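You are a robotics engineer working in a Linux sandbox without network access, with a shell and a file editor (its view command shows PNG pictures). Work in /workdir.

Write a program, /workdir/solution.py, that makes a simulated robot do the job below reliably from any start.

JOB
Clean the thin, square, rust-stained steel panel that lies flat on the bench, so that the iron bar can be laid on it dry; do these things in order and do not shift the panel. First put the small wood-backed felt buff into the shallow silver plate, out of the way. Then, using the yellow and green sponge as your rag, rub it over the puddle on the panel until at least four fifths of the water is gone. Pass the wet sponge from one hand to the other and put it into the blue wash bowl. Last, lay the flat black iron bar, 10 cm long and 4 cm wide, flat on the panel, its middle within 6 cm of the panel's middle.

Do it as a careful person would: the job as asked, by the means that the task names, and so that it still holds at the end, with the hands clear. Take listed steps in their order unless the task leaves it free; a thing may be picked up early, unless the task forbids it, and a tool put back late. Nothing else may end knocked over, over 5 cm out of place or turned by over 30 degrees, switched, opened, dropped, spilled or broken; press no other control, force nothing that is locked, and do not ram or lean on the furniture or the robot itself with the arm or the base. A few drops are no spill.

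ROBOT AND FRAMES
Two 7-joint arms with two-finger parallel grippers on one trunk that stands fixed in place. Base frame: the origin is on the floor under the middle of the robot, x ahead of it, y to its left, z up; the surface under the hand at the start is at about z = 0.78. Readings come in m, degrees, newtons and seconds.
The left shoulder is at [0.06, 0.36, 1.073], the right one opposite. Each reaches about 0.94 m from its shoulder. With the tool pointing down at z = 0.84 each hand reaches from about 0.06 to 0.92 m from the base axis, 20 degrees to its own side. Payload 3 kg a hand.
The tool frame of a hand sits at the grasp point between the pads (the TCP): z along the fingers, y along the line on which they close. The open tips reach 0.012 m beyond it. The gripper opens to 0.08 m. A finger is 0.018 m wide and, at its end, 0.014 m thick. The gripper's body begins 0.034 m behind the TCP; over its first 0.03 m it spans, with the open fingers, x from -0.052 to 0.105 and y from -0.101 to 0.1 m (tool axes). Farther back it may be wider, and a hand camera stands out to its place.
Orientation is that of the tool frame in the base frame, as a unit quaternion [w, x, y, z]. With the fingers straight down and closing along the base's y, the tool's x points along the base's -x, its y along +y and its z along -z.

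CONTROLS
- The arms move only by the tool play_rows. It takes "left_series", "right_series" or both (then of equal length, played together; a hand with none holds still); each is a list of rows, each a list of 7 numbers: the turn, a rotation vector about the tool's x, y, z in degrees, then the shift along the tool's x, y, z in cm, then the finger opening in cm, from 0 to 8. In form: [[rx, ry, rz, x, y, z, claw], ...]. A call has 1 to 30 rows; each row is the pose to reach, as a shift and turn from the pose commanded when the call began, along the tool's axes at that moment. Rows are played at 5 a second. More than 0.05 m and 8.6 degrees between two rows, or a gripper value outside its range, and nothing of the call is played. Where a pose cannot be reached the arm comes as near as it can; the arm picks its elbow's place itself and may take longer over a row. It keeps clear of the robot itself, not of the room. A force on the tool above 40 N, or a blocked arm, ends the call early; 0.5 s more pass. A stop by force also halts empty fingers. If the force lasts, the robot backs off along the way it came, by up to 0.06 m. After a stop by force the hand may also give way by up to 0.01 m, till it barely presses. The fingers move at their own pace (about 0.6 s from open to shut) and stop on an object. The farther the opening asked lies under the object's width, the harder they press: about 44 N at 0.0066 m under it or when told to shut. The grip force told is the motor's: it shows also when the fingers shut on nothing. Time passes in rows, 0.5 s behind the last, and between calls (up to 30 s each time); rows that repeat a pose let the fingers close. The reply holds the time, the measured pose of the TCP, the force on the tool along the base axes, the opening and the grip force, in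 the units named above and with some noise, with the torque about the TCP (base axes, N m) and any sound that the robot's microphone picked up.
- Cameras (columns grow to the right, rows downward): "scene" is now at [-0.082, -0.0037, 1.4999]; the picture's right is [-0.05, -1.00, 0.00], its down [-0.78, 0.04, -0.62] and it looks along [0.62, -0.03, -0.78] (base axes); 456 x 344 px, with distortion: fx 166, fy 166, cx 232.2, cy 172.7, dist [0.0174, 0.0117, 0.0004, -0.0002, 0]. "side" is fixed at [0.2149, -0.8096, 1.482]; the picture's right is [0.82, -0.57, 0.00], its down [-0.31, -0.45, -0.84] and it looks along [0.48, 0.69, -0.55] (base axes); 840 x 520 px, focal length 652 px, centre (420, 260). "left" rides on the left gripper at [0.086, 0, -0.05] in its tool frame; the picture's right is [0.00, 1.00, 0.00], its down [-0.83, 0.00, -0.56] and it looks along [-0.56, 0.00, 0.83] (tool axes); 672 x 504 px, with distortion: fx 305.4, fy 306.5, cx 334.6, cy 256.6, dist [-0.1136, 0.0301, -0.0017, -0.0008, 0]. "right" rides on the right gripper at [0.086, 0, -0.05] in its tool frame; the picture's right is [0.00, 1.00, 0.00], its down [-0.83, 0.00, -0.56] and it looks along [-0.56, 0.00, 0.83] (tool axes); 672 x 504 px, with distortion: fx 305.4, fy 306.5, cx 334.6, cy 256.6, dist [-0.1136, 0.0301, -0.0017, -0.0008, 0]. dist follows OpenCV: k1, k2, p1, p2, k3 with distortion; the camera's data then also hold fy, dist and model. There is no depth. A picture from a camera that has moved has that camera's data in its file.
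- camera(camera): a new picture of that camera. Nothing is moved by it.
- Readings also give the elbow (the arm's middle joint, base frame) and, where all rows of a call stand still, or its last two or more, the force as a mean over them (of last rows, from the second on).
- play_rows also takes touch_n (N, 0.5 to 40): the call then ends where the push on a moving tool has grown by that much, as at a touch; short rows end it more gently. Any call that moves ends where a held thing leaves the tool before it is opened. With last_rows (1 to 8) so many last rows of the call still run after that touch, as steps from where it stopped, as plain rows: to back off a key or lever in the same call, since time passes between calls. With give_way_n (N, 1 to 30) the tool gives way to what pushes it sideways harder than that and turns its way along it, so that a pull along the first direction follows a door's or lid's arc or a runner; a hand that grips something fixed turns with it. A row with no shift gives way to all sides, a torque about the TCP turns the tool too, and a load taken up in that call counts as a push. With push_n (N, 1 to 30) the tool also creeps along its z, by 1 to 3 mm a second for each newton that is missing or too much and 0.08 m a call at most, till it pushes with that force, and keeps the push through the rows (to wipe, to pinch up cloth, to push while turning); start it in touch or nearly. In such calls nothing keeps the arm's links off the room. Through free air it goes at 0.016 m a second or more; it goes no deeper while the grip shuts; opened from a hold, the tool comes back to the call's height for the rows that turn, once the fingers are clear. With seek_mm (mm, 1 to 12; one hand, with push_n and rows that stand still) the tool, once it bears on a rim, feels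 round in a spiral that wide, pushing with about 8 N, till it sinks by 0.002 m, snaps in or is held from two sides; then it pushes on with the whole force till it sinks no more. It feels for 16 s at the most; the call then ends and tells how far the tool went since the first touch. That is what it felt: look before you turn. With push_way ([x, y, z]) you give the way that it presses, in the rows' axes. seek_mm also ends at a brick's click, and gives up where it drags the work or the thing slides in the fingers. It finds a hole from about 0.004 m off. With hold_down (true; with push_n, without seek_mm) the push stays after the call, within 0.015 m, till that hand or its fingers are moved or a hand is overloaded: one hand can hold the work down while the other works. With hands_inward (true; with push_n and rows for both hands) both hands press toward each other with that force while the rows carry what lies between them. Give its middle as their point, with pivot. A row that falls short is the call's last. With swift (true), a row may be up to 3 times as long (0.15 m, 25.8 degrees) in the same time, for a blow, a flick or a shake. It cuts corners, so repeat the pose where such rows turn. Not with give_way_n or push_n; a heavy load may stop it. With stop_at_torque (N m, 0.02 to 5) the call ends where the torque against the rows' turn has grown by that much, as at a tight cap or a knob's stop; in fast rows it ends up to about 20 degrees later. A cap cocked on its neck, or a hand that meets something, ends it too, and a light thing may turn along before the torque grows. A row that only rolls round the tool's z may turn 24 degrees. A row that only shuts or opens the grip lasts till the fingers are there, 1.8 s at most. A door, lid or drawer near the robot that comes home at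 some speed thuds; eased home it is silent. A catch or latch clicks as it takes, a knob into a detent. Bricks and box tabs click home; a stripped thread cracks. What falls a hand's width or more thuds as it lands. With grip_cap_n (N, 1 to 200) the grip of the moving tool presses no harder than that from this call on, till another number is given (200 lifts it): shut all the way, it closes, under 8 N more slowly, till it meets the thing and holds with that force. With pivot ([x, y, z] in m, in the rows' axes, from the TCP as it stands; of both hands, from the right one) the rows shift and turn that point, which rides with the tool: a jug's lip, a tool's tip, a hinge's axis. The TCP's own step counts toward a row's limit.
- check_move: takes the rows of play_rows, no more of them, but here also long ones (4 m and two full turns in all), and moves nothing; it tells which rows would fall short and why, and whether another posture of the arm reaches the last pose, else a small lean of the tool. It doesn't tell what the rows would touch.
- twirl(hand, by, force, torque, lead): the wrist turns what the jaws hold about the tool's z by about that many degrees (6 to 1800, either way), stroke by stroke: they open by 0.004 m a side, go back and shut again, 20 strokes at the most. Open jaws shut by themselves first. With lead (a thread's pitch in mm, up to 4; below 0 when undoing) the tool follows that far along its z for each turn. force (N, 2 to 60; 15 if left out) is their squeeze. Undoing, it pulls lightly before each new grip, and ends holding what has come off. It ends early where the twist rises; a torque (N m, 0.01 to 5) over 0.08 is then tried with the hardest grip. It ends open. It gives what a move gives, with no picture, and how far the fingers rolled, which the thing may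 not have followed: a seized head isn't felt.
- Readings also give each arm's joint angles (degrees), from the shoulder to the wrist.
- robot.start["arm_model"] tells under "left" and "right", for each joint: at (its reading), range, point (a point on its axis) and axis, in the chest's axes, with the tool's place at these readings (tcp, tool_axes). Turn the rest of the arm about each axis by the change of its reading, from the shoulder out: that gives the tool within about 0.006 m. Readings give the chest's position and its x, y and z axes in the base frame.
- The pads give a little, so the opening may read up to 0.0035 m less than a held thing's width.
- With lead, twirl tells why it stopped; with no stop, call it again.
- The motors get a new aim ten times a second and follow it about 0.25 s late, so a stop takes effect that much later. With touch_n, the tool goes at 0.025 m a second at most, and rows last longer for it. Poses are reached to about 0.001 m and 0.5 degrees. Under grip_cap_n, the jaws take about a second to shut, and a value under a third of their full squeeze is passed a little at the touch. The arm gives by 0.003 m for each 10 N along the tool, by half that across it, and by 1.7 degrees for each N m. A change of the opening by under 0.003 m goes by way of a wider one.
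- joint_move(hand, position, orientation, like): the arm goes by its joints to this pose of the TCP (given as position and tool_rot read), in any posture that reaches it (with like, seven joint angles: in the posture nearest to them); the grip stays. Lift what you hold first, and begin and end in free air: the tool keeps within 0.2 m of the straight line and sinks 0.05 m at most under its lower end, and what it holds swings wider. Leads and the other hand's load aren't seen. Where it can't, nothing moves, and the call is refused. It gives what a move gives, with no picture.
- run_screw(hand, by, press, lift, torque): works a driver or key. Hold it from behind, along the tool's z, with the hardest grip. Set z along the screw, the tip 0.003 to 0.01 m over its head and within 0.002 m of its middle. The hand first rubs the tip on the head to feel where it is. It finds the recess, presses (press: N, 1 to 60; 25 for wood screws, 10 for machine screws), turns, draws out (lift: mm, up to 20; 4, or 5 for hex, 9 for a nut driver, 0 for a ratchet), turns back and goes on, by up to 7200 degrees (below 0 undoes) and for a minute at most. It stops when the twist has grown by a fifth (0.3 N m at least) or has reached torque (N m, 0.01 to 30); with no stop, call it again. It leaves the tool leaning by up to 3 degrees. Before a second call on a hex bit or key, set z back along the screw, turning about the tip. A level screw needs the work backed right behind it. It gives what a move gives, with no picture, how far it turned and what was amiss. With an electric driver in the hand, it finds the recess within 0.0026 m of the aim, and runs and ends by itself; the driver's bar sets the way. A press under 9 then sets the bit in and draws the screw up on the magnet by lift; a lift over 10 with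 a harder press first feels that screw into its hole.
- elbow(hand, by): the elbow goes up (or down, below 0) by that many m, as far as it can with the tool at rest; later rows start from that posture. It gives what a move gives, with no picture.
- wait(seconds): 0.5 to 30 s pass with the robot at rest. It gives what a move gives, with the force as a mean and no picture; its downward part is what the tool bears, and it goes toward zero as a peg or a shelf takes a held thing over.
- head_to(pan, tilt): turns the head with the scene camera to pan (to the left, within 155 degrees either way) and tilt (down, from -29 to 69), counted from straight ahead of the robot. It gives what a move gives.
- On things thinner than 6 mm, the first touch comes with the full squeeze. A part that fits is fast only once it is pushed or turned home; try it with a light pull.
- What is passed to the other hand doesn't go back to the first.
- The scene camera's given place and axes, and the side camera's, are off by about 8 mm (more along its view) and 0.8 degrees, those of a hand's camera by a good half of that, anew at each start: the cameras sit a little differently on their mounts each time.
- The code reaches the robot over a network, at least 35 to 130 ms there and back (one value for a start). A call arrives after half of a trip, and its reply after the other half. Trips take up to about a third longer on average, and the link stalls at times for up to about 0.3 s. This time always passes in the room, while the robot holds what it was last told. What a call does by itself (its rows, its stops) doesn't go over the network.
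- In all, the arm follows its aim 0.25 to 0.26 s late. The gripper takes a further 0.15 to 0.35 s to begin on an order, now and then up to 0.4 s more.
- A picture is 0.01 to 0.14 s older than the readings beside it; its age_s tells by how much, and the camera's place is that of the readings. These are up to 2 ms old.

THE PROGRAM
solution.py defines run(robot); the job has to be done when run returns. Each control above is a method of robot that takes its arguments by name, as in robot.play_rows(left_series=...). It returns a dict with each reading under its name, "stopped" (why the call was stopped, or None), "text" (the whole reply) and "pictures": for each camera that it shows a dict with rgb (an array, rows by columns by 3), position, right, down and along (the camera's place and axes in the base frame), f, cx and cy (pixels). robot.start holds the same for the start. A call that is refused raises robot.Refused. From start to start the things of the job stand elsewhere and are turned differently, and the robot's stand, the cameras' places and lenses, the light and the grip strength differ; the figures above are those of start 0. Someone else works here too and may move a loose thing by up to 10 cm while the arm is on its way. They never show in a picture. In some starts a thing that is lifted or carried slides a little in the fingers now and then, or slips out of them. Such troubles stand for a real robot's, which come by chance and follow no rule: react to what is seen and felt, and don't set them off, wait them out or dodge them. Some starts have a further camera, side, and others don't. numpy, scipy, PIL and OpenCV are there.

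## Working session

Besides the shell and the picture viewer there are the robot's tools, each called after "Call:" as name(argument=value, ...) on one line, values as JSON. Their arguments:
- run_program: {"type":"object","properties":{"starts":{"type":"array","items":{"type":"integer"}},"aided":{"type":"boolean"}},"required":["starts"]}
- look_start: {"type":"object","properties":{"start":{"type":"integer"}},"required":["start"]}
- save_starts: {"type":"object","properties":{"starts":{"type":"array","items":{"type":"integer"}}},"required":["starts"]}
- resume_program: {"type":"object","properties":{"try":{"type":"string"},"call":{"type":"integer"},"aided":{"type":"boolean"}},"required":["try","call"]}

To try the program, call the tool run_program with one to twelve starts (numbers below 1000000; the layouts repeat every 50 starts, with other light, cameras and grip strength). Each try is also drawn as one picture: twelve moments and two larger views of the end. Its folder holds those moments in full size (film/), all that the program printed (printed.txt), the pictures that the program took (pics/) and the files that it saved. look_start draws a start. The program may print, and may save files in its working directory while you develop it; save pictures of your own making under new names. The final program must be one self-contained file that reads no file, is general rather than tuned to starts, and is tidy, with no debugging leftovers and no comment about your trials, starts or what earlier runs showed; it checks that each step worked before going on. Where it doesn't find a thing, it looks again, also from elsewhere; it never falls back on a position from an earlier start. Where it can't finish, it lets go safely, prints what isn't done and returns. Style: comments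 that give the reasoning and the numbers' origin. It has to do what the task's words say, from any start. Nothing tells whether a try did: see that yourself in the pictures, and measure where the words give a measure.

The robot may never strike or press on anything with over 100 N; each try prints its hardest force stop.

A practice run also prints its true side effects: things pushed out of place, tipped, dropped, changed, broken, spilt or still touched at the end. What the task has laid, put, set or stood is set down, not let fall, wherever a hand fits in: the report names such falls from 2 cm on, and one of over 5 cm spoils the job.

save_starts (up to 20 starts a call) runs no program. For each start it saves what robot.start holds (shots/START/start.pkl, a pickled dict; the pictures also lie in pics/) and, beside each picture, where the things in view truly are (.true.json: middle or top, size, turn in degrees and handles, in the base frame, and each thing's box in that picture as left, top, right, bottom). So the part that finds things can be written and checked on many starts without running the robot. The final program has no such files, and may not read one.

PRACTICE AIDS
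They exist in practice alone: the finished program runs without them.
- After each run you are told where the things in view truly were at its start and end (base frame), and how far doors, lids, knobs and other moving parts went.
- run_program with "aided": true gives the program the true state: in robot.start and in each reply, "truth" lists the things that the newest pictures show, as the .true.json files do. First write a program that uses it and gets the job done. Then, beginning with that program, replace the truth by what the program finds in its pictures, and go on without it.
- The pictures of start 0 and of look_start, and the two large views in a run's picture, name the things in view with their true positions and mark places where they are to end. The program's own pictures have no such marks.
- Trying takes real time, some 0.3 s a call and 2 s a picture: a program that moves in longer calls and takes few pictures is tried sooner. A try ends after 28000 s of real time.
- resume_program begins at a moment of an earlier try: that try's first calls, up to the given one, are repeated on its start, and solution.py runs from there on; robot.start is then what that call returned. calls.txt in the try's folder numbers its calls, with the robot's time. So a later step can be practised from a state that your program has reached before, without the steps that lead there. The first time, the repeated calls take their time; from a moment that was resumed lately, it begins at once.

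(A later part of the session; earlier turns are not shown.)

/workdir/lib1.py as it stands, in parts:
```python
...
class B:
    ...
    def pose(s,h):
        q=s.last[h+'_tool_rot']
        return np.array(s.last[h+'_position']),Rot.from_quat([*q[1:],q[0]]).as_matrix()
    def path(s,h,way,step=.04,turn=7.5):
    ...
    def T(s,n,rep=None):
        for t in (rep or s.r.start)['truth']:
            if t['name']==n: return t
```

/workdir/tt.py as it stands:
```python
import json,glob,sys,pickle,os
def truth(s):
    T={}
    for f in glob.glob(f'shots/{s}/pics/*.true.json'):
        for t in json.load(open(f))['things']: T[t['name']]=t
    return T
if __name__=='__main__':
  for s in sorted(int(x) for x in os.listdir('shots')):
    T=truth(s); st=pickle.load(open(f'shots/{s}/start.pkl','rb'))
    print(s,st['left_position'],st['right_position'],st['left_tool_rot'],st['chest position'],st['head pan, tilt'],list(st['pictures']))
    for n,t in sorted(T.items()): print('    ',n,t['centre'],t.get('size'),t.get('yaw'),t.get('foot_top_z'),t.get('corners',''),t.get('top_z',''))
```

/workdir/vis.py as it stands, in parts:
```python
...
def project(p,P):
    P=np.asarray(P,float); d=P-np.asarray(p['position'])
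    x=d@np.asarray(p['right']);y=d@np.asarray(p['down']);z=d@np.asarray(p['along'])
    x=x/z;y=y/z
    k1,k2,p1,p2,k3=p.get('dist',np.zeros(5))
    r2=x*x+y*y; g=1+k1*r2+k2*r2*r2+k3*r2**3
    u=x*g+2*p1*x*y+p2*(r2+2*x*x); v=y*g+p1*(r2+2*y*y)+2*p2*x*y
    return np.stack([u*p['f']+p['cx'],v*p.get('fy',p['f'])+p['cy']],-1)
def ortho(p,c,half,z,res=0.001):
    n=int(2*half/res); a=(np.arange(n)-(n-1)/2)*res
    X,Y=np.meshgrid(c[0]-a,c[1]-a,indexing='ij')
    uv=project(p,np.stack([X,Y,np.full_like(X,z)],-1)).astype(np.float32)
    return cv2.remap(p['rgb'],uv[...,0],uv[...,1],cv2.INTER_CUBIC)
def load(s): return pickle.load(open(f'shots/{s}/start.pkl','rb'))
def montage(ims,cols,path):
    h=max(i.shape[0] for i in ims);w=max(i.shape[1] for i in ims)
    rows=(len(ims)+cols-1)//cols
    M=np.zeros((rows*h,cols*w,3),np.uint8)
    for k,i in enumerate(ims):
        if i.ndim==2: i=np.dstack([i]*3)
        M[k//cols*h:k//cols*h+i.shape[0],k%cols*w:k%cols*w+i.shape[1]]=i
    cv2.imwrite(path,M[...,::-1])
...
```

View /tmp/a.png

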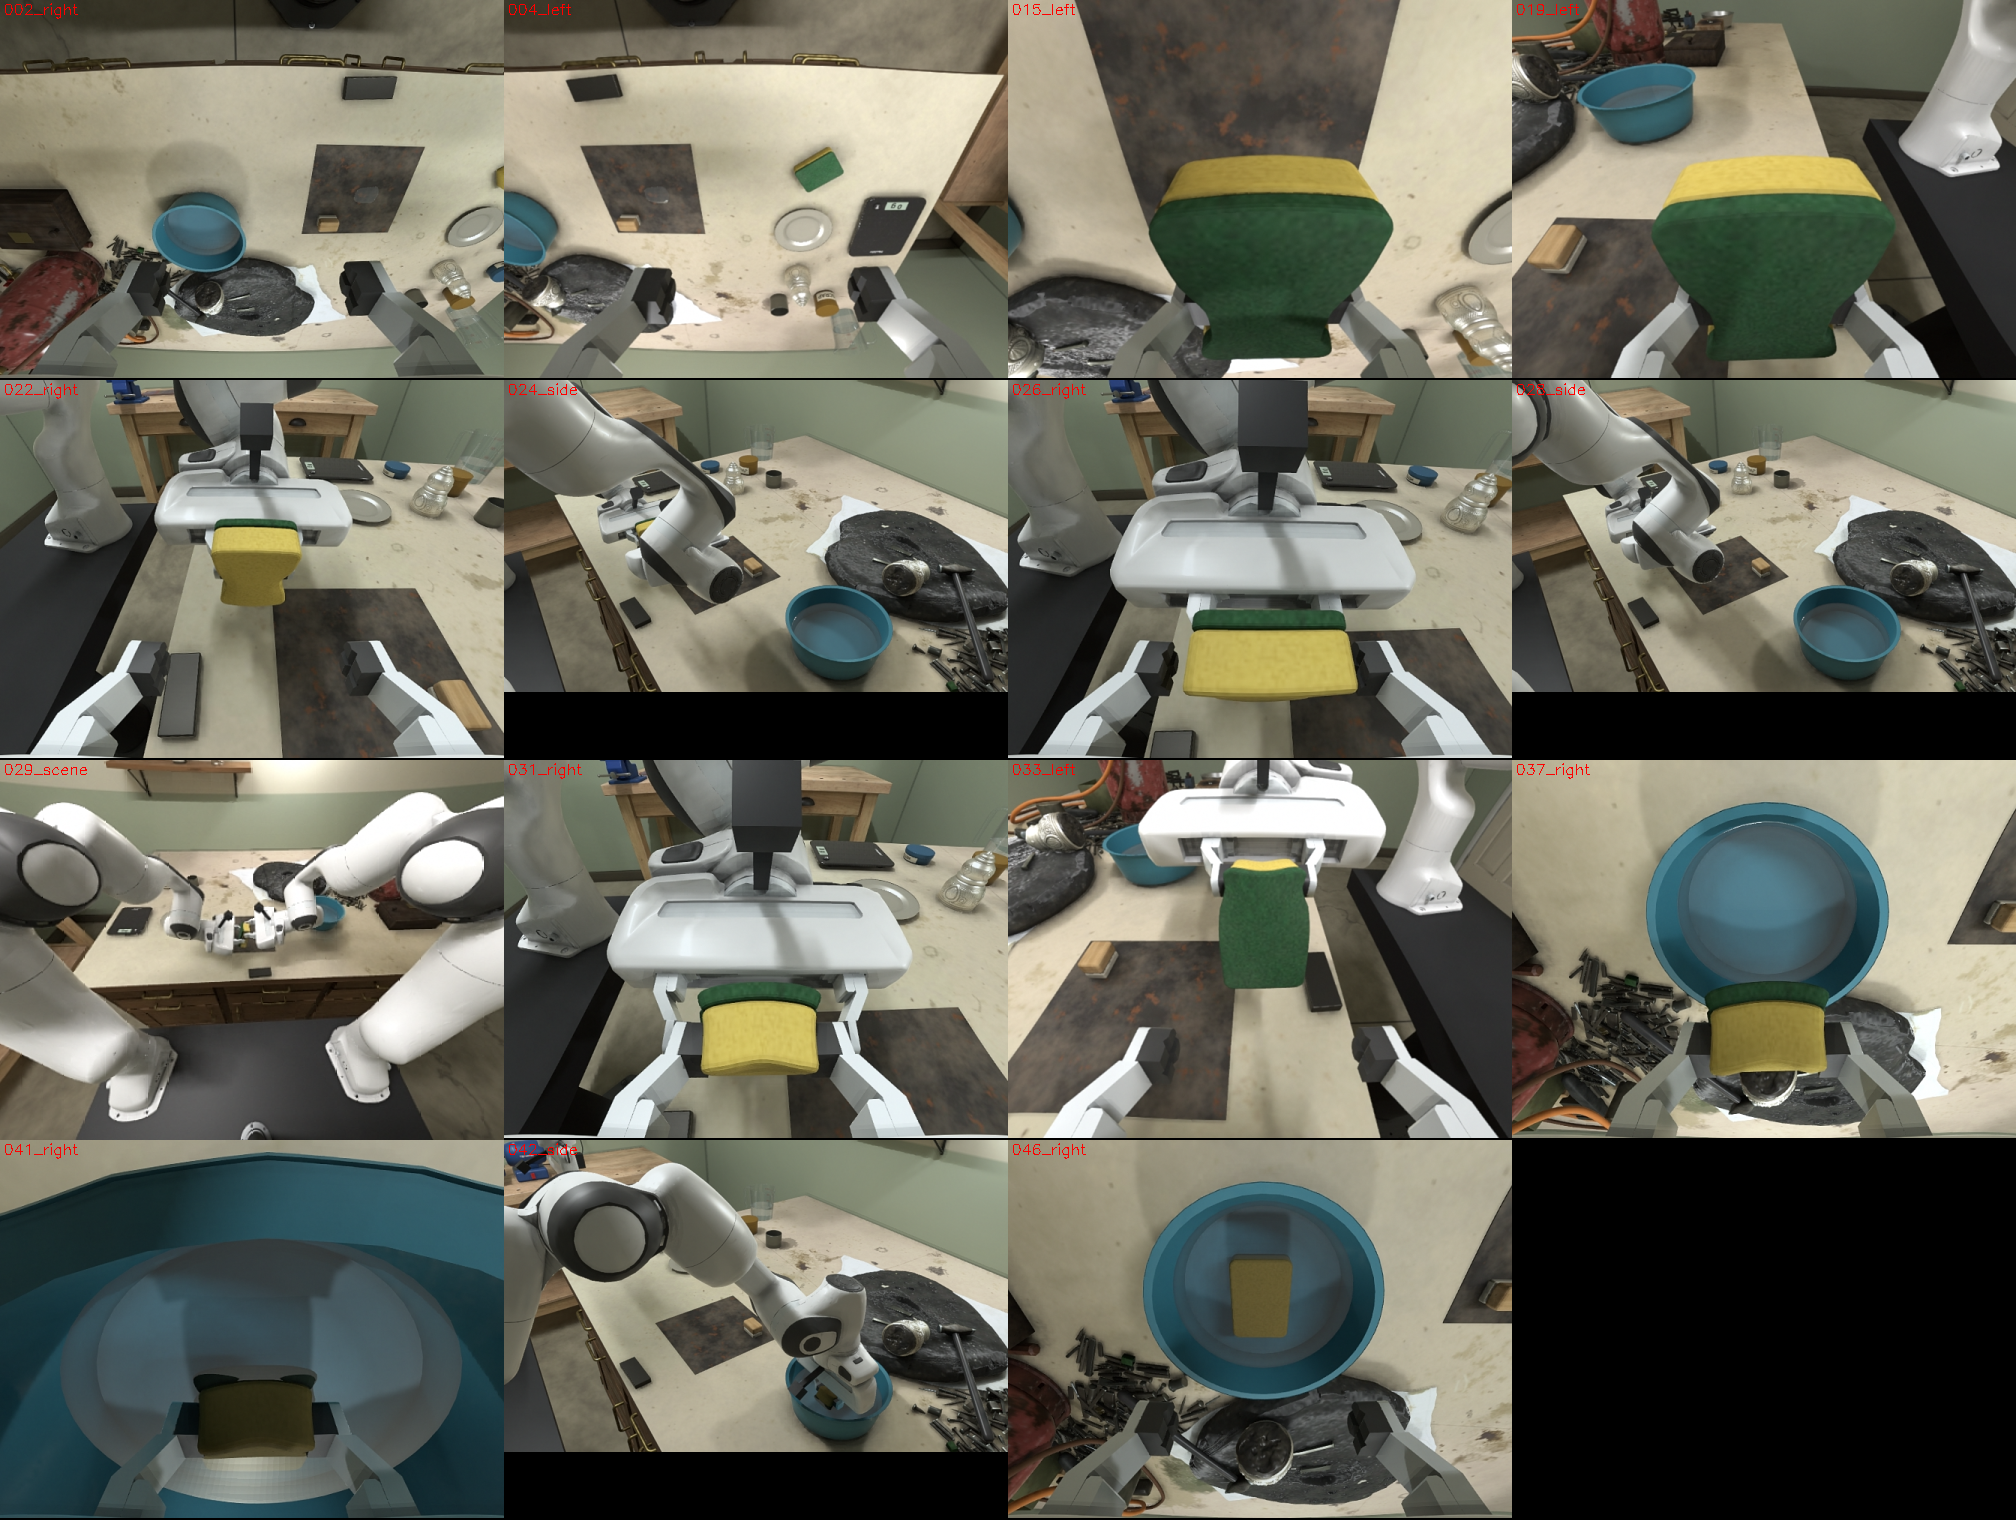

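```bash
cd /workdir; cat > col.py <<'E'
from vis import *
out={}
for s in range(20):
    st=load(s);T=truth(s)
    for c in('left','right'):
        p=st['pictures'][c]; im=cv2.GaussianBlur(p['rgb'].astype(np.float32),(0,0),1.0)+4
        def samp(P):
            uv=project(p,P); ok=(uv[:,0]>3)&(uv[:,0]<668)&(uv[:,1]>3)&(uv[:,1]<345); uv=uv[ok].round().astype(int)
            return im[uv[:,1],uv[:,0]]
        rng=np.random.default_rng(0)
        B=samp(np.c_[rng.uniform(.36,.85,3000),rng.uniform(-.55,.5,3000),np.full(3000,.78)])
        v=B.mean(1); Bb=B[v>.65*np.percentile(v,85)]; ref=np.median(Bb,0)
        def feat(X):
            X=np.log(X/ref); return np.c_[X.mean(1),X[:,0]-X[:,1],X[:,2]-X[:,1]]
        def disc(cn,r,z,r0=0):
            a=rng.uniform(0,6.28,300);rr=rng.uniform(r0,r,300); return np.c_[cn[0]+rr*np.cos(a),cn[1]+rr*np.sin(a),np.full(300,z)]
        pn=T['steel heat plate']; yw=np.radians(pn['yaw']); pc=np.array(pn['centre'])+.02*np.array([-np.cos(yw),-np.sin(yw),0])
        sets={'bench':Bb,'panel':samp(disc(pn['centre'],.085,.781,.06)),'puddle':samp(disc(pc,.015,.782)),'buff':samp(disc(T['felt buff']['centre'],.007,.815)),
         'sponge':samp(disc(T['sponge']['centre'],.018,.812)),'bar':samp(disc(T['flat iron bar']['centre'],.01,.794)),
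         'plate':samp(disc(T['silver offering plate']['centre'],.068,.79)),'plate_out':samp(disc(T['silver offering plate']['centre'],.11,.78,.1)),'bowl':samp(disc(T['wash bowl']['centre'],.095,.87))}
        out.setdefault('ref',[]).append(ref)
        for k,X in sets.items():
            if len(X)>100: out.setdefault(k,[]).append(np.percentile(feat(X),[10,50,90],axis=0))
np.set_printoptions(precision=2,suppress=True,linewidth=200)
r=np.array(out.pop('ref')); print(r.min(0),r.max(0)); print(np.log(r[:,0]/r[:,1]).round(2).min(),np.log(r[:,0]/r[:,1]).max(),np.log(r[:,2]/r[:,1]).min(),np.log(r[:,2]/r[:,1]).max())
for k,v in out.items():
    v=np.array(v); print(k.ljust(10),len(v),'p10 min',v[:,0].min(0),'med range',v[:,1].min(0),np.median(v[:,1],0),v[:,1].max(0),'p90 max',v[:,2].max(0))
E
python3 col.py
python3 - <<'E'
import sys; sys.path.insert(0,'/workdir')
from vis import *
import os; os.chdir('/workdir')
ims=[]
for s,c in ((0,'left'),(1,'left'),(3,'left'),(8,'left'),(15,'left'),(17,'left'),(5,'right'),(13,'right')):
    p=load(s)['pictures'][c]; im=np.log(cv2.GaussianBlur(p['rgb'].astype(np.float32),(0,0),1.0)+4)
    f=im[...,2]-.5*(im[...,1]+im[...,0]); f=f-np.median(f[50:300])
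    ims.append(cv2.resize(np.clip(128+f*600,0,255).astype(np.uint8)[:380],None,fx=.7,fy=.7))
montage(ims,4,'/tmp/a.png')
E
```

```text
[151.37 143.46 127.36] [222.25 208.76 185.26]
-0.01 0.120050624 -0.19216776 -0.05484653
bench      40 p10 min [-0.23 -0.03 -0.04] med range [-0.   -0.01 -0.01] [-0. -0. -0.] [0.   0.01 0.01] p90 max [0.14 0.02 0.04]
panel      40 p10 min [-1.26 -0.   -0.04] med range [-1.07  0.02  0.  ] [-0.96  0.03  0.02] [-0.78  0.04  0.04] p90 max [-0.61  0.11  0.07]
puddle     40 p10 min [-0.94 -0.05  0.02] med range [-0.91 -0.04  0.05] [-0.82 -0.01  0.08] [-0.67  0.05  0.1 ] p90 max [-0.63  0.11  0.12]
buff       40 p10 min [-0.84  0.06 -0.24] med range [-0.68  0.11 -0.23] [-0.32  0.14 -0.21] [-0.15  0.16 -0.12] p90 max [-0.13  0.17 -0.04]
sponge     18 p10 min [-1.06 -0.58 -0.28] med range [-1.03 -0.55 -0.25] [-0.89 -0.52 -0.23] [-0.64 -0.51 -0.22] p90 max [-0.62 -0.48 -0.2 ]
plate      30 p10 min [-0.23 -0.04  0.01] med range [-0.17 -0.04  0.02] [-0.08 -0.03  0.05] [ 0.32 -0.02  0.1 ] p90 max [ 0.34 -0.01  0.1 ]
plate_out  32 p10 min [-0.27 -0.02 -0.05] med range [-0.09 -0.02 -0.02] [ 0.03 -0.01 -0.01] [0.11 0.01 0.02] p90 max [0.16 0.02 0.04]
bowl       20 p10 min [-1.2  -0.83  0.18] med range [-0.97 -0.44  0.21] [-0.77 -0.39  0.24] [-0.53 -0.27  0.26] p90 max [-0.42 -0.2   0.31]
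bar        16 p10 min [-1.67 -0.06 -0.06] med range [-1.66 -0.04 -0.02] [-1.22 -0.03  0.04] [-0.52 -0.01  0.09] p90 max [-0.5   0.01  0.1 ]
```

View /tmp/a.png

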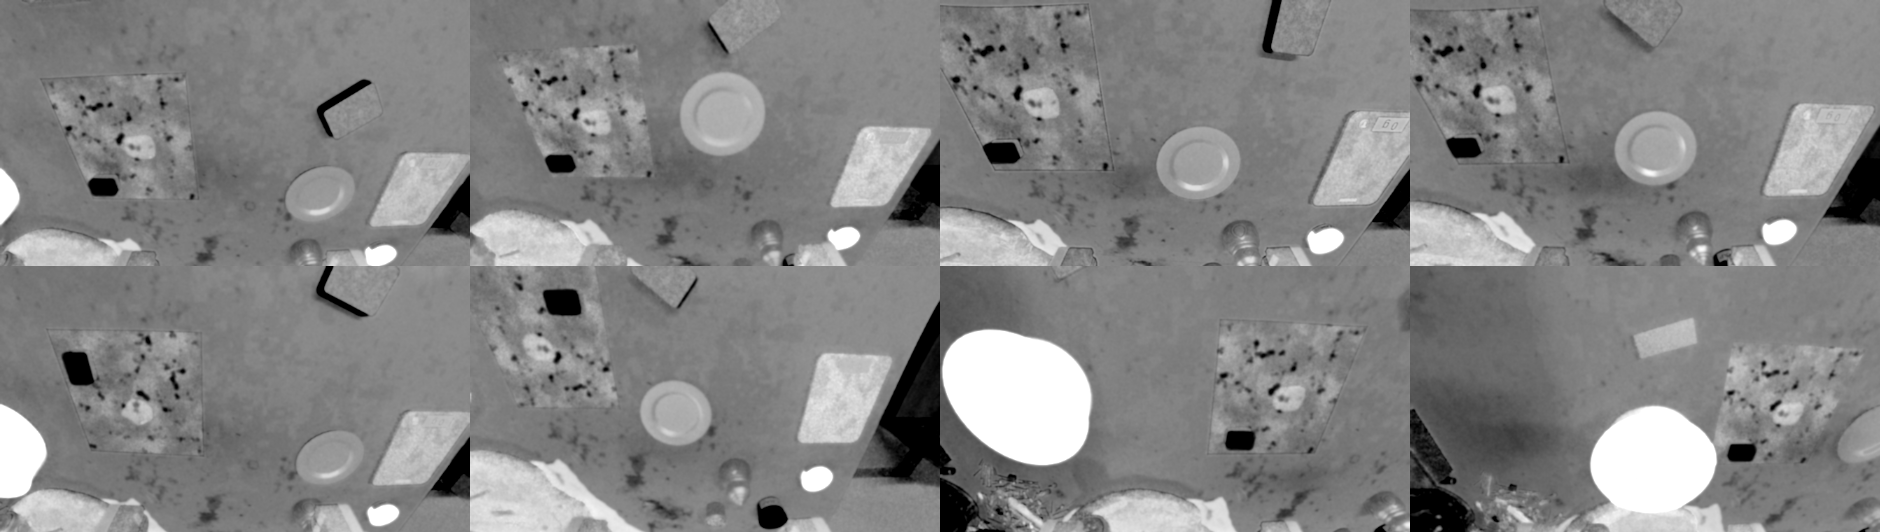

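```bash
cd /workdir; cat > pud.py <<'E'
from vis import *
ims=[]
for s in (0,1,2,4,6,7,9,10,14,15,17,19):
    st=load(s);T=truth(s)
    for c in('left','right'):
        p=st['pictures'][c]
        im=ortho(p,T['steel heat plate']['centre'],.11,.781,.001).astype(np.float32)
        L=np.log(cv2.GaussianBlur(im,(0,0),1.2)+4); l=L.mean(2); cool=L[...,2]-L[...,0]
        ok=(im.sum(2)>10)&(l<np.median(l)+.4)
        yy,xx=np.mgrid[-1:1:l.shape[0]*1j,-1:1:l.shape[1]*1j]
        lb=l-cv2.GaussianBlur(np.where(ok,l,np.median(l)),(0,0),50)
        A=np.stack([np.ones_like(l),lb,xx,yy],-1); w=ok.copy()
        for i in range(5):
            co=np.linalg.lstsq(A[w],cool[w],rcond=None)[0]; r=cool-A@co; sd=1.48*np.median(np.abs(r[w])); w=ok&(np.abs(r)<2*sd)
        r=cv2.medianBlur(np.where(ok,r,0).astype(np.float32),5)
        print(s,c,co.round(2),round(sd,3),np.percentile(r,98).round(3),end=' | ')
        ims.append(np.clip(128+r*1200,0,255).astype(np.uint8))
montage(ims,8,'/tmp/a.png')
E
python3 pud.py
```

```text
0 left [-0.18 -0.18  0.   -0.  ] 0.019 0.141 | 0 right [-0.17 -0.14  0.01  0.03] 0.023 0.158 | 1 left [-0.02 -0.26  0.    0.01] 0.02 0.143 | 1 right [-0.2  -0.22  0.01  0.04] 0.022 0.141 | 2 left [-0.21 -0.18 -0.    0.01] 0.022 0.142 | 2 right [-0.22 -0.17  0.02  0.02] 0.019 0.146 | 4 left [-0.23 -0.21 -0.    0.  ] 0.021 0.141 | 4 right [-0.18 -0.19  0.01  0.01] 0.021 0.135 | 6 left [-0.18 -0.2   0.    0.  ] 0.02 0.138 | 6 right [-0.22 -0.18  0.01  0.03] 0.021 0.151 | 7 left [-0.21 -0.24 -0.    0.01] 0.019 0.137 | 7 right [-0.31 -0.22  0.01  0.03] 0.02 0.139 | 9 left [-0.2  -0.2  -0.    0.01] 0.02 0.14 | 9 right [-0.17 -0.2   0.01  0.03] 0.022 0.135 | 10 left [-0.11 -0.19  0.    0.  ] 0.019 0.147 | 10 right [-0.28 -0.13  0.01  0.03] 0.019 0.155 | 14 left [-0.14 -0.2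  -0.01 -0.  ] 0.02 0.137 | 14 right [-0.18 -0.22  0.    0.03] 0.018 0.141 | 15 left [-0.2  -0.16 -0.    0.01] 0.022 0.15 | 15 right [-0.15 -0.12  0.01  0.05] 0.026 0.162 | 17 left [-0.12 -0.23 -0.01 -0.02] 0.019 0.148 | 17 right [-0.25 -0.22  0.01  0.01] 0.016 0.129 | 19 left [-0.25 -0.22 -0.    0.01] 0.02 0.14 | 19 right [-0.31 -0.22  0.    0.05] 0.022 0.143 | 
```

View /tmp/a.png

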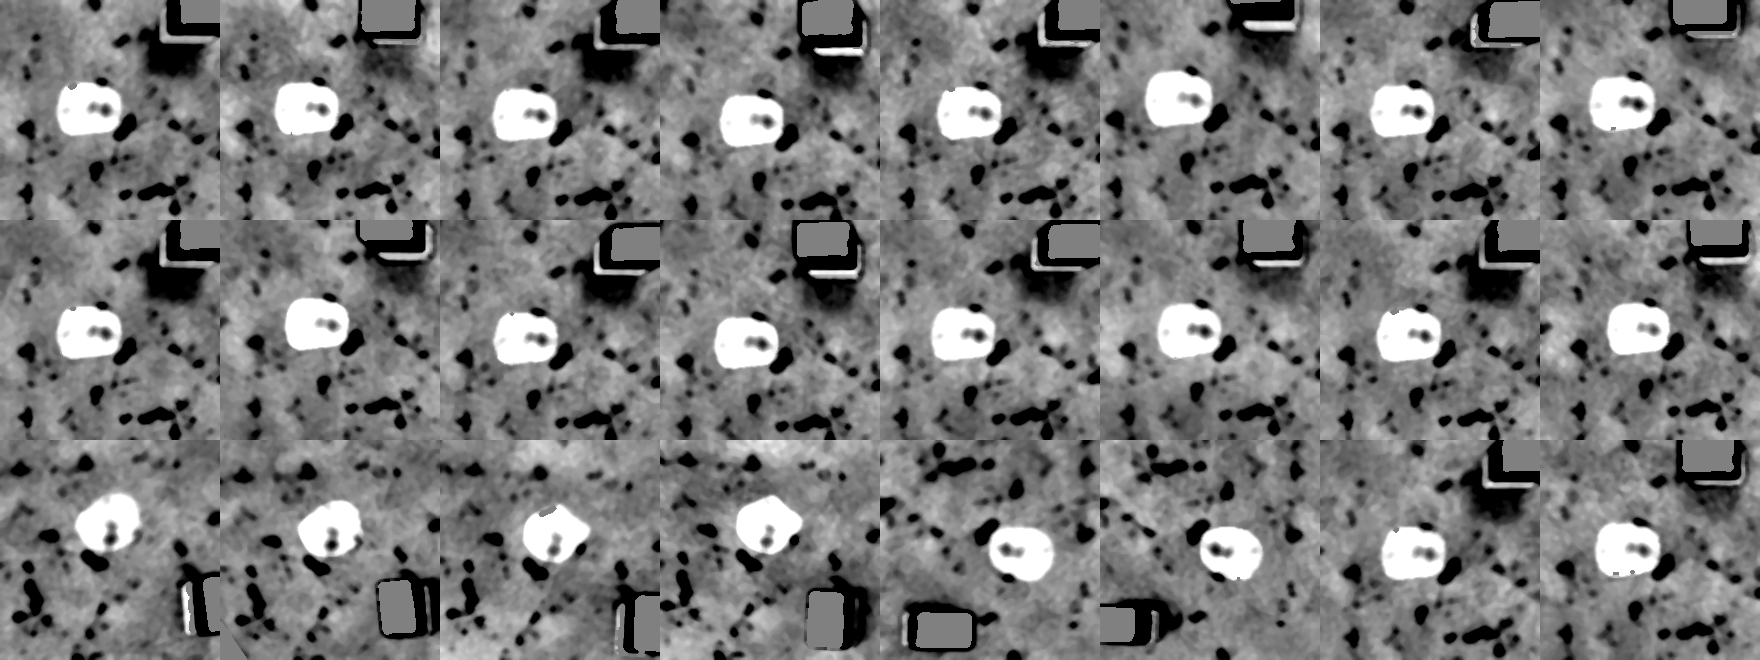

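```bash
cd /workdir; mkdir -p src; cat > src/a_head.py <<'E'
"""Clean the steel panel and lay the iron bar on it.

Steps, in the task's order: buff into the silver plate, puddle wiped up with the
sponge, sponge passed from the left hand to the right and put into the wash bowl,
bar laid on the panel.  Things are found in the hand cameras' pictures by fitting
their outlines.  Every step is a loop of look, act and look again, so a thing that
was moved or has slipped is found anew and fetched again.

Lengths are in metres and angles in degrees, in the base frame unless noted.
"""
import itertools
from dataclasses import dataclass, replace

import cv2
import numpy as np
from scipy import ndimage
from scipy.spatial.transform import Rotation

BENCH_Z = 0.78                                  # from the task
WORK_AREA = ((0.26, 0.98), (-0.72, 0.68))       # x and y: the bench within the arms' reach
UP = np.array([0.0, 0.0, 1.0])
E
cat > src/b_things.py <<'E'


# ---------------------------------------------------------------- geometry

def turn(axis, degrees):
    return Rotation.from_euler(axis, degrees, degrees=True).as_matrix()


def box(xs, ys, zs):
    return np.array(list(itertools.product(xs, ys, zs)), float)


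def rounded_rectangle(length, width, radius):
    """Points round the outline, anticlockwise, with the length along x."""
    arcs = []
    for quarter, sign in enumerate(((1, 1), (-1, 1), (-1, -1), (1, -1))):
        angles = np.radians(90 * quarter + np.linspace(4, 86, 7))
        middle = np.multiply(sign, (length / 2 - radius, width / 2 - radius))
        arcs.append(middle + radius * np.c_[np.cos(angles), np.sin(angles)])
    return np.vstack(arcs)


def along_outline(polygon, count):
    """Evenly spaced points on an anticlockwise polygon, and its outward normals there."""
    edges = np.roll(polygon, -1, axis=0) - polygon
    lengths = np.linalg.norm(edges, axis=1) + 1e-9
    ends = np.cumsum(lengths)
    at = (np.arange(count) + 0.5) / count * ends[-1]
    i = np.searchsorted(ends, at)
    tangents = edges[i] / lengths[i, None]
    points = polygon[i] + tangents * (at - ends[i] + lengths[i])[:, None]
    return points, tangents[:, ::-1] * (1, -1)


def climb(score, start, steps, halvings=4):
    """Pattern search for the nearest maximum of score."""
    best, steps = np.array(start, float), np.array(steps, float)
    value = score(best)
    for _ in range(halvings):
        for _ in range(12):
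            before = value
            for move in np.vstack([np.diag(steps), -np.diag(steps)]):
                trial = score(best + move)
                if trial > value:
                    best, value = best + move, trial
            if value == before:
                break
        steps = steps / 2
    return best


# ---------------------------------------------------------------- the things

@dataclass(frozen=True)
class Shape:
    """A rounded block as it lies.  Only the part above `plain` shows the thing's colour."""
    length: float
    width: float
    height: float
    radius: float
    plain: float = 0.0
    taper: float = 1.0          # size of the foot relative to the top

    @property
    def is_round(self):
        return 2 * self.radius >= self.length

    def vertices(self):
        """Vertices of the coloured part, about the block's middle."""
        top = rounded_rectangle(self.length, self.width, self.radius)
        heights = np.ones(len(top))
        return np.vstack([np.c_[top, heights * self.height / 2],
                          np.c_[top * self.taper, heights * (self.plain - self.height / 2)]])


@dataclass(frozen=True)
class Kind:
    name: str
    shapes: tuple       # the usual way of lying first, then those after a tumble
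    cue: object         # View -> (map that rises by 1 across the outline, where the colour fits)
    gap: float          # how far inside and outside the outline the map is compared


# The cues work on log colour ratios against the bench (View.light, .red, .blue), which
# cancels exposure and colour cast.  Each is scaled to about half the thing's usual contrast.

def steel_cue(view):
    """The panel is darker than the bench by about 1, and nearly grey."""
    return -view.light / 0.45, (view.light < -0.3) & (abs(view.blue - view.red) < 0.3)


def iron_cue(view):
    """The bar is darker than the bench by 0.5 (where it gleams) to 1.7, and grey."""
    grey = (abs(view.red) < 0.15) & (abs(view.blue) < 0.2)
    return -view.light / 0.35, (view.light < -0.25) & grey


def wood_cue(view):
    """The buff's back is warmer by 0.35; it is far less yellow than the sponge."""
    warm = view.red - view.blue
    return warm / 0.2, (warm > 0.15) & (view.red > 0.04) & (view.blue > -0.42)


def silver_cue(view):
    """The plate is about as bright as the cream bench, but cooler by 0.08."""
    cool = view.blue - view.red
    return cool / 0.04, (view.light > -0.6) & (cool > 0.0) & (cool < 0.3)


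def sponge_cue(view):
    """The scourer lacks 0.5 of red, and the foam lacks more than that of blue."""
    green = np.where(view.blue < 0.0, -view.red, 0.0)
    colour = np.maximum(green, -view.blue - 0.15)
    return colour / 0.2, colour > 0.2


def bowl_cue(view):
    """The bowl is cooler by 0.6; the test on blue keeps the green scourer out."""
    cool = view.blue - view.red
    return cool / 0.25, (cool > 0.25) & (view.blue > 0.08)


# Sizes: the bar's from the task, the others as measured on the things.
PANEL = Kind("panel", (Shape(0.265, 0.265, 0.0015, 0.002),), steel_cue, 0.012)
BAR = Kind("bar", (Shape(0.1, 0.042, 0.014, 0.002),), iron_cue, 0.006)
BUFF = Kind("buff", (Shape(0.052, 0.034, 0.034, 0.005, plain=0.013),
                     Shape(0.052, 0.022, 0.034, 0.003),
                     Shape(0.034, 0.022, 0.052, 0.003)), wood_cue, 0.006)
PLATE = Kind("plate", (Shape(0.16, 0.16, 0.016, 0.08, taper=0.6),), silver_cue, 0.009)
SPONGE = Kind("sponge", (Shape(0.096, 0.064, 0.032, 0.009),
                         Shape(0.096, 0.032, 0.064, 0.005)), sponge_cue, 0.007)
BOWL = Kind("bowl", (Shape(0.226, 0.226, 0.09, 0.113, taper=0.8),), bowl_cue, 0.012)
KINDS = (PANEL, BUFF, PLATE, SPONGE, BOWL, BAR)


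@dataclass(frozen=True)
class Spot:
    """Where a thing was seen.  yaw is the direction of its length."""
    kind: Kind
    shape: Shape
    middle: np.ndarray
    yaw: float
    score: float = 0.0

    @property
    def top(self):
        return self.middle[2] + self.shape.height / 2

    def apart(self, other):
        return float(np.linalg.norm(self.middle[:2] - other.middle[:2]))

    def outside(self, points):
        """Level distance of points from the footprint, below zero within it."""
        shape = self.shape
        local = abs((points[..., :2] - self.middle[:2]) @ turn("z", self.yaw)[:2, :2])
        beyond = local - (shape.length / 2 - shape.radius, shape.width / 2 - shape.radius)
        return (np.linalg.norm(np.maximum(beyond, 0), axis=-1)
                + np.minimum(beyond.max(axis=-1), 0) - shape.radius)

    def clearance(self, points):
        """Distance of the nearest of the points from the thing, below zero within it."""
        beside, above = self.outside(points), points[..., 2] - self.top
        return float((np.hypot(np.maximum(beside, 0), np.maximum(above, 0))
                      + np.minimum(np.maximum(beside, above), 0)).min())
E
cat > src/c_view.py <<'E'


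# ---------------------------------------------------------------- seeing

class View:
    """One picture, with the parts that the robot itself hides marked as unseen."""

    GRID = 0.004        # cell of the coarse search; below every Kind.gap
    GOOD = 0.62         # share of full contrast that an outline needs to count as found
    SEEN = 0.55         # share of an outline that has to be in plain view

    def __init__(self, picture, hidden=()):
        self.eye = np.asarray(picture["position"], float)
        self.axes = np.array([picture["right"], picture["down"], picture["along"]], float)
        self.focal = np.array([picture["f"], picture.get("fy", picture["f"])])
        self.centre = np.array([picture["cx"], picture["cy"]])
        self.dist = np.asarray(picture.get("dist", np.zeros(5)), float)
        # The blur removes grain; the offset keeps the log quiet in the blacks.
        rgb = cv2.GaussianBlur(np.asarray(picture["rgb"], np.float32), (0, 0), 1.0) + 4
        blocked = np.zeros(rgb.shape[:2], np.uint8)
        for points in hidden:
            pixels = self.project(points)
            pixels = pixels[np.isfinite(pixels[:, 0])]
            if len(pixels) > 2:
                cv2.fillConvexPoly(blocked, cv2.convexHull(pixels.astype(np.int32)), 1)
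        self.unseen = np.where(blocked, np.nan, 0).astype(np.float32)
        ratios = np.log(rgb / self._bench_colour(rgb)).astype(np.float32)
        self.light = ratios.mean(axis=2)
        self.red = ratios[..., 0] - ratios[..., 1]
        self.blue = ratios[..., 2] - ratios[..., 1]

    def project(self, points):
        """Pixels of points (OpenCV's lens model); NaN for those far outside the view."""
        local = (points - self.eye) @ self.axes.T
        depth = np.where(local[..., 2] > 0.005, local[..., 2], np.nan)
        x, y = local[..., 0] / depth, local[..., 1] / depth
        k1, k2, p1, p2, k3 = self.dist
        r2 = x * x + y * y
        held = np.minimum(r2, 3.0)      # the polynomial only holds out to the picture's corners
        radial = 1 + held * (k1 + held * (k2 + held * k3))
        bent = np.stack([x * radial + 2 * p1 * x * y + p2 * (r2 + 2 * x * x),
                         y * radial + p1 * (r2 + 2 * y * y) + 2 * p2 * x * y], axis=-1)
        return np.where(r2[..., None] < 100, bent * self.focal + self.centre, np.nan)

    @staticmethod
    def sample(image, pixels):
        pixels = np.nan_to_num(pixels, nan=-9.0).astype(np.float32)
        return cv2.remap(image, pixels, None, cv2.INTER_LINEAR, borderValue=(np.nan,) * 3)

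    def from_above(self, image, xs, ys, z):
        """The image resampled on a level grid, indexed [x, y]; NaN where unseen."""
        grid = np.stack(np.meshgrid(xs, ys, [z], indexing="ij"), axis=-1)[:, :, 0]
        return self.sample(image, self.project(grid))

    def _bench_colour(self, rgb):
        """The bench is the bright, weakly coloured majority of the work area."""
        xs, ys = (np.arange(low, high, 0.01) for low, high in WORK_AREA)
        colours = self.from_above(rgb + self.unseen[..., None], xs, ys, BENCH_Z).reshape(-1, 3)
        colours = colours[np.isfinite(colours[:, 0])]
        if len(colours) < 20:
            colours = rgb.reshape(-1, 3)
        level = colours.mean(axis=1)
        bright = level >= 0.7 * np.percentile(level, 90)
        usable = bright & (colours.max(axis=1) < 254) & (colours.min(axis=1) > 0.75 * level)
        return np.median(colours[usable if usable.sum() > 20 else bright], axis=0)

    def maps(self, cue):
        """The cue as read inside an outline, where a wrong colour counts against it, and outside."""
        rise, fits = cue(self)
        outer = rise.astype(np.float32) + self.unseen
        return np.where(fits, outer, outer - 50).astype(np.float32), outer

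    def contrast(self, maps, vertices, gap):
        """How well a convex body's outline matches: (mean contrast, share of it in view)."""
        pixels = self.project(vertices)
        if not np.isfinite(pixels).all():
            return 0.0, 0.0
        hull = cv2.convexHull(pixels.astype(np.float32))[:, 0]
        points, normals = along_outline(hull, 72)
        reach = gap * self.focal[0] / np.linalg.norm(vertices.mean(axis=0) - self.eye)
        # Three distances give the score a peak, where one would give a plateau.
        offsets = np.maximum(reach * np.array([0.3, 0.6, 1.0]), 1.5)[:, None, None] * normals
        rise = self.sample(maps[0], points - offsets) - self.sample(maps[1], points + offsets)
        seen = np.isfinite(rise)
        if not seen.any():
            return 0.0, 0.0
        return float(np.clip(rise[seen], -0.3, 1).mean()), float(seen.mean())

    def merit(self, maps, vertices, gap):
        """Contrast with the unseen part taken as middling, so that a fit cannot hide in it."""
        mean, seen = self.contrast(maps, vertices, gap)
        return mean * seen + 0.45 * (1 - seen)

    def _candidates(self, maps, kind, shape, foot_z):
        """The best few (x, y, yaw) for the shape's top face, from a search of the whole area."""
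        cell = self.GRID * (2 if kind.gap > 0.01 else 1)
        pad = int((shape.length * 0.71 + kind.gap) / cell) + 2
        xs, ys = (np.arange(low - pad * cell, high + pad * cell, cell) for low, high in WORK_AREA)
        inner, outer = (self.from_above(m, xs, ys, foot_z + shape.height) for m in maps)
        rows, columns = len(xs) - 2 * pad, len(ys) - 2 * pad
        points, normals = along_outline(rounded_rectangle(shape.length, shape.width, shape.radius), 24)
        # One yaw step moves the shape's ends by about the gap.
        period = 90 if shape.length == shape.width else 180
        yaws = [0.0] if shape.is_round else np.arange(0, period, np.degrees(2.2 * kind.gap / shape.length))
        totals = np.zeros((len(yaws), rows, columns), np.float32)
        for total, yaw in zip(totals, yaws):
            spin = turn("z", yaw)[:2, :2].T
            ins, outs = (np.round((points + side * kind.gap * normals) @ spin / cell).astype(int) + pad
                         for side in (-1, 1))
            for (i, j), (k, m) in zip(ins, outs):
                rise = inner[i:i + rows, j:j + columns] - outer[k:k + rows, m:m + columns]
                total += np.minimum(np.fmax(rise, 0), 1)
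        best = totals.max(axis=0) / len(points)
        for _ in range(3):
            i, j = np.unravel_index(best.argmax(), best.shape)
            if best[i, j] < 0.3:
                return
            yield xs[i + pad], ys[j + pad], yaws[totals[:, i, j].argmax()]
            near = int(0.7 * shape.width / cell)
            best[max(i - near, 0):i + near + 1, max(j - near, 0):j + near + 1] = 0

    def _refine(self, maps, kind, shape, foot_z, guess):
        """Fit the whole outline in perspective.  The scale takes up the camera's error in range."""
        vertices = shape.vertices()
        z = foot_z + shape.height / 2

        def placed(p):
            return vertices * p[3] @ turn("z", p[2]).T + (p[0], p[1], z)

        def score(p):
            return self.merit(maps, placed(p), kind.gap) - 8 * (p[3] - 1) ** 2

        yaw_step = 0.0 if shape.is_round else np.degrees(2 * kind.gap / shape.length)
        p = climb(score, (*guess, 1.0), (kind.gap, kind.gap, yaw_step, 0.04))
        mean, seen = self.contrast(maps, placed(p), kind.gap)
        if mean < self.GOOD or seen < self.SEEN:
            return None
        return Spot(kind, shape, np.array([p[0], p[1], z]), p[2], score(p))

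    def find(self, kind, foot_z=BENCH_Z):
        """The best match for a thing whose foot is at foot_z, or None."""
        maps = self.maps(kind.cue)
        best = None
        for shape in kind.shapes:
            for guess in self._candidates(maps, kind, shape, foot_z):
                spot = self._refine(maps, kind, shape, foot_z, guess)
                # A tumbled shape has to fit clearly better than the usual one.
                if spot and (not best or spot.score > best.score + 0.05 * (shape != best.shape)):
                    best = spot
            if best and best.score > 0.85:
                break
        return best

    def water(self, panel):
        """(x, y) of each square millimetre of the panel that is wet, or None if it is hidden.

        The dry steel is bluer where it is darker.  With that trend and the lighting's taken
        out it scatters by 0.02, while water is bluer by 0.14: the threshold lies halfway.
        """
        span = np.arange(-0.19, 0.19, 0.001)
        xs, ys = panel.middle[0] + span, panel.middle[1] + span
        light, cool = (self.from_above(image + self.unseen, xs, ys, panel.top)
                       for image in (self.light, self.blue - self.red))
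        grid = np.stack(np.meshgrid(xs, ys, indexing="ij"), axis=-1)
        on_panel = panel.outside(grid) < -0.012      # clear of the edge's colour fringe
        seen = on_panel & np.isfinite(light)
        if seen.sum() < 0.9 * on_panel.sum():
            return None
        u, v = ((grid - panel.middle[:2])[seen] / 0.13).T
        terms = np.c_[np.ones_like(u), light[seen], u, v, u * u, u * v, v * v]
        plain = np.ones(len(u), bool)
        for _ in range(5):      # robust fit: water and rust drop out as outliers
            excess = cool[seen] - terms @ np.linalg.lstsq(terms[plain], cool[seen][plain], rcond=None)[0]
            plain = abs(excess) < 3 * np.median(abs(excess[plain]))
        image = np.zeros(seen.shape, np.float32)
        image[seen] = excess
        wet = ndimage.binary_opening(cv2.medianBlur(image, 5) > 0.075, np.ones((4, 4)))
        # Rust that shows through the water leaves holes.
        return grid[ndimage.binary_fill_holes(ndimage.binary_closing(wet, np.ones((7, 7))))]
E
cat src/a_head.py src/b_things.py src/c_view.py > per.py
cat > ev.py <<'E'
import time,sys
from vis import load,truth,project
from per import *
N={'panel':'steel heat plate','buff':'felt buff','plate':'silver offering plate','sponge':'sponge','bowl':'wash bowl','bar':'flat iron bar'}
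def tyaw(t):
    if 'corners' in t:
        C=np.array(t['corners']); e1=C[1]-C[0]; e2=C[2]-C[1]; L=e1 if np.linalg.norm(e1[:2])>np.linalg.norm(e2[:2]) else e2
        return np.degrees(np.arctan2(L[1],L[0]))
    return t['yaw']+(90 if t['name']=='flat iron bar' else 0)
if __name__=='__main__':
  res={k:[] for k in N}; tm={k:0 for k in N}
  for s in range(20):
    st=load(s);T=truth(s)
    for c in('left','right'):
        p=st['pictures'][c]; P=np.array(st[c+'_position']); R=np.diag([-1.,1,-1])
        hid=[box((-.015,.015),(sg*.035,sg*.06),(-.015,.017))@R.T+P for sg in(1,-1)]+[box((-.017,.017),(sg*.04,sg*.075),(-.045,-.005))@R.T+P for sg in(1,-1)]
        v=View(p,hid)
        for k in KINDS:
            t0=time.time(); sp=v.find(k); tm[k.name]+=time.time()-t0
            t=T[N[k.name]]; uv=project(p,np.array(t['centre'])); inv=25<uv[0]<647 and 20<uv[1]<480
            if sp is None:
                if inv: print(s,c,k.name,'MISSED',uv.round())
                continue
            e=(sp.middle[:2]-t['centre'][:2])*1000; per=90 if k is PANEL else 180
            ey=0 if sp.shape.is_round else (sp.yaw-tyaw(t)+per/2)%per-per/2
            if np.linalg.norm(e)>16 or abs(ey)>8 or sp.shape!=k.shapes[0]: print(s,c,k.name,'BAD',e.round(),round(ey),round(sp.score,2),sp.middle.round(2),k.shapes.index(sp.shape),inv)
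            else: res[k.name].append([*e,ey,sp.score])
  np.set_printoptions(precision=2,suppress=True)
  for k,r in res.items():
    r=np.array(r); print(k,len(r),'mean',r.mean(0),'sd',r.std(0),'minscore',r[:,3].min().round(2),'t',round(tm[k]/40,2))
E
python3 ev.py
```

```text
0 left bar BAD [ 511. -257.] 6 0.61 [ 0.87 -0.3   0.79] 0 False
0 right bar BAD [ 517. -585.] -60 0.67 [ 0.88 -0.63  0.79] 0 False
1 left bar BAD [447. 242.] 2 0.65 [ 0.89 -0.22  0.79] 0 False
1 right plate BAD [-15. -14.] 0 0.82 [0.6  0.26 0.79] 0 True
2 right buff BAD [16.  8.] -3 0.87 [ 0.72 -0.11  0.8 ] 0 True
3 right bar BAD [ 519. -306.] 68 0.73 [ 0.88 -0.4   0.79] 0 False
4 left bar BAD [485. -10.] 19 0.71 [ 0.89 -0.27  0.79] 0 False
4 right bar BAD [ 502. -178.] 71 0.72 [ 0.91 -0.43  0.79] 0 False
5 left panel MISSED [133. 111.]
5 left bar BAD [508. 103.] -46 0.67 [ 0.85 -0.23  0.79] 0 False
5 right bar BAD [480.  43.] -8 0.65 [ 0.82 -0.29  0.79] 0 False
6 right bar BAD [495.   4.] -72 0.78 [ 0.9  -0.44  0.79] 0 False
7 right plate BAD [-18.  -9.] 0 0.75 [0.63 0.31 0.79] 0 False
7 right bowl BAD [-14.   9.] 0 1.0 [ 0.6  -0.32  0.82] 0 True
8 left sponge BAD [ 11. -11.] -1 0.61 [0.5  0.27 0.81] 1 False
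8 left bar BAD [469.  67.] 4 0.66 [ 0.9  -0.23  0.79] 0 False
8 right bar BAD [473. -78.] 58 0.78 [ 0.9  -0.37  0.79] 0 False
11 left buff BAD [  0. -19.] -3 0.98 [ 0.7  -0.09  0.8 ] 0 True
11 left bar BAD [ 468. -338.] -53 0.64 [ 0.87 -0.33  0.79] 0 False
12 left bar BAD [458.   6.] 68 0.78 [ 0.83 -0.27  0.79] 0 False
12 right bar BAD [ 453. -335.] 7 0.62 [ 0.83 -0.61  0.79] 0 False
14 right bar BAD [ 440. -155.] 50 0.73 [ 0.88 -0.37  0.79] 0 False
15 left plate BAD [-15. -11.] 0 0.97 [0.74 0.46 0.79] 0 True
15 left bar BAD [458.  38.] 13 0.61 [ 0.86 -0.24  0.79] 0 False
15 right bar BAD [ 539. -395.] 72 0.68 [ 0.94 -0.68  0.79] 0 False
17 left sponge BAD [  7. -14.] -2 0.55 [0.51 0.2  0.81] 1 False
17 left bar BAD [442.  58.] 29 0.8 [ 0.89 -0.34  0.79] 0 False
17 right bar BAD [462. -65.] 66 0.66 [ 0.91 -0.46  0.79] 0 False
18 left bar BAD [279. 973.] 88 0.63 [0.73 0.57 0.79] 0 False
18 right bar BAD [492. 204.] -29 0.6 [ 0.95 -0.2   0.79] 0 False
panel 39 mean [-1.74 -1.14  0.02  0.9 ] sd [5.43 4.98 0.47 0.07] minscore 0.73 t 0.14
buff 38 mean [ 0.69 -1.03 -1.07  0.96] sd [4.86 4.88 1.46 0.03] minscore 0.85 t 0.25
plate 25 mean [-3.71 -1.44  0.    0.97] sd [4.47 4.66 0.   0.06] minscore 0.83 t 0.1
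sponge 16 mean [-0.97 -0.48  0.11  0.91] sd [4.91 3.62 1.27 0.1 ] minscore 0.74 t 0.32
bowl 19 mean [-1.21  1.97  0.    0.97] sd [4.53 4.82 0.   0.04] minscore 0.88 t 0.03
bar 13 mean [-0.98 -0.75  0.36  0.96] sd [5.89 4.23 0.59 0.06] minscore 0.79 t 0.29
```

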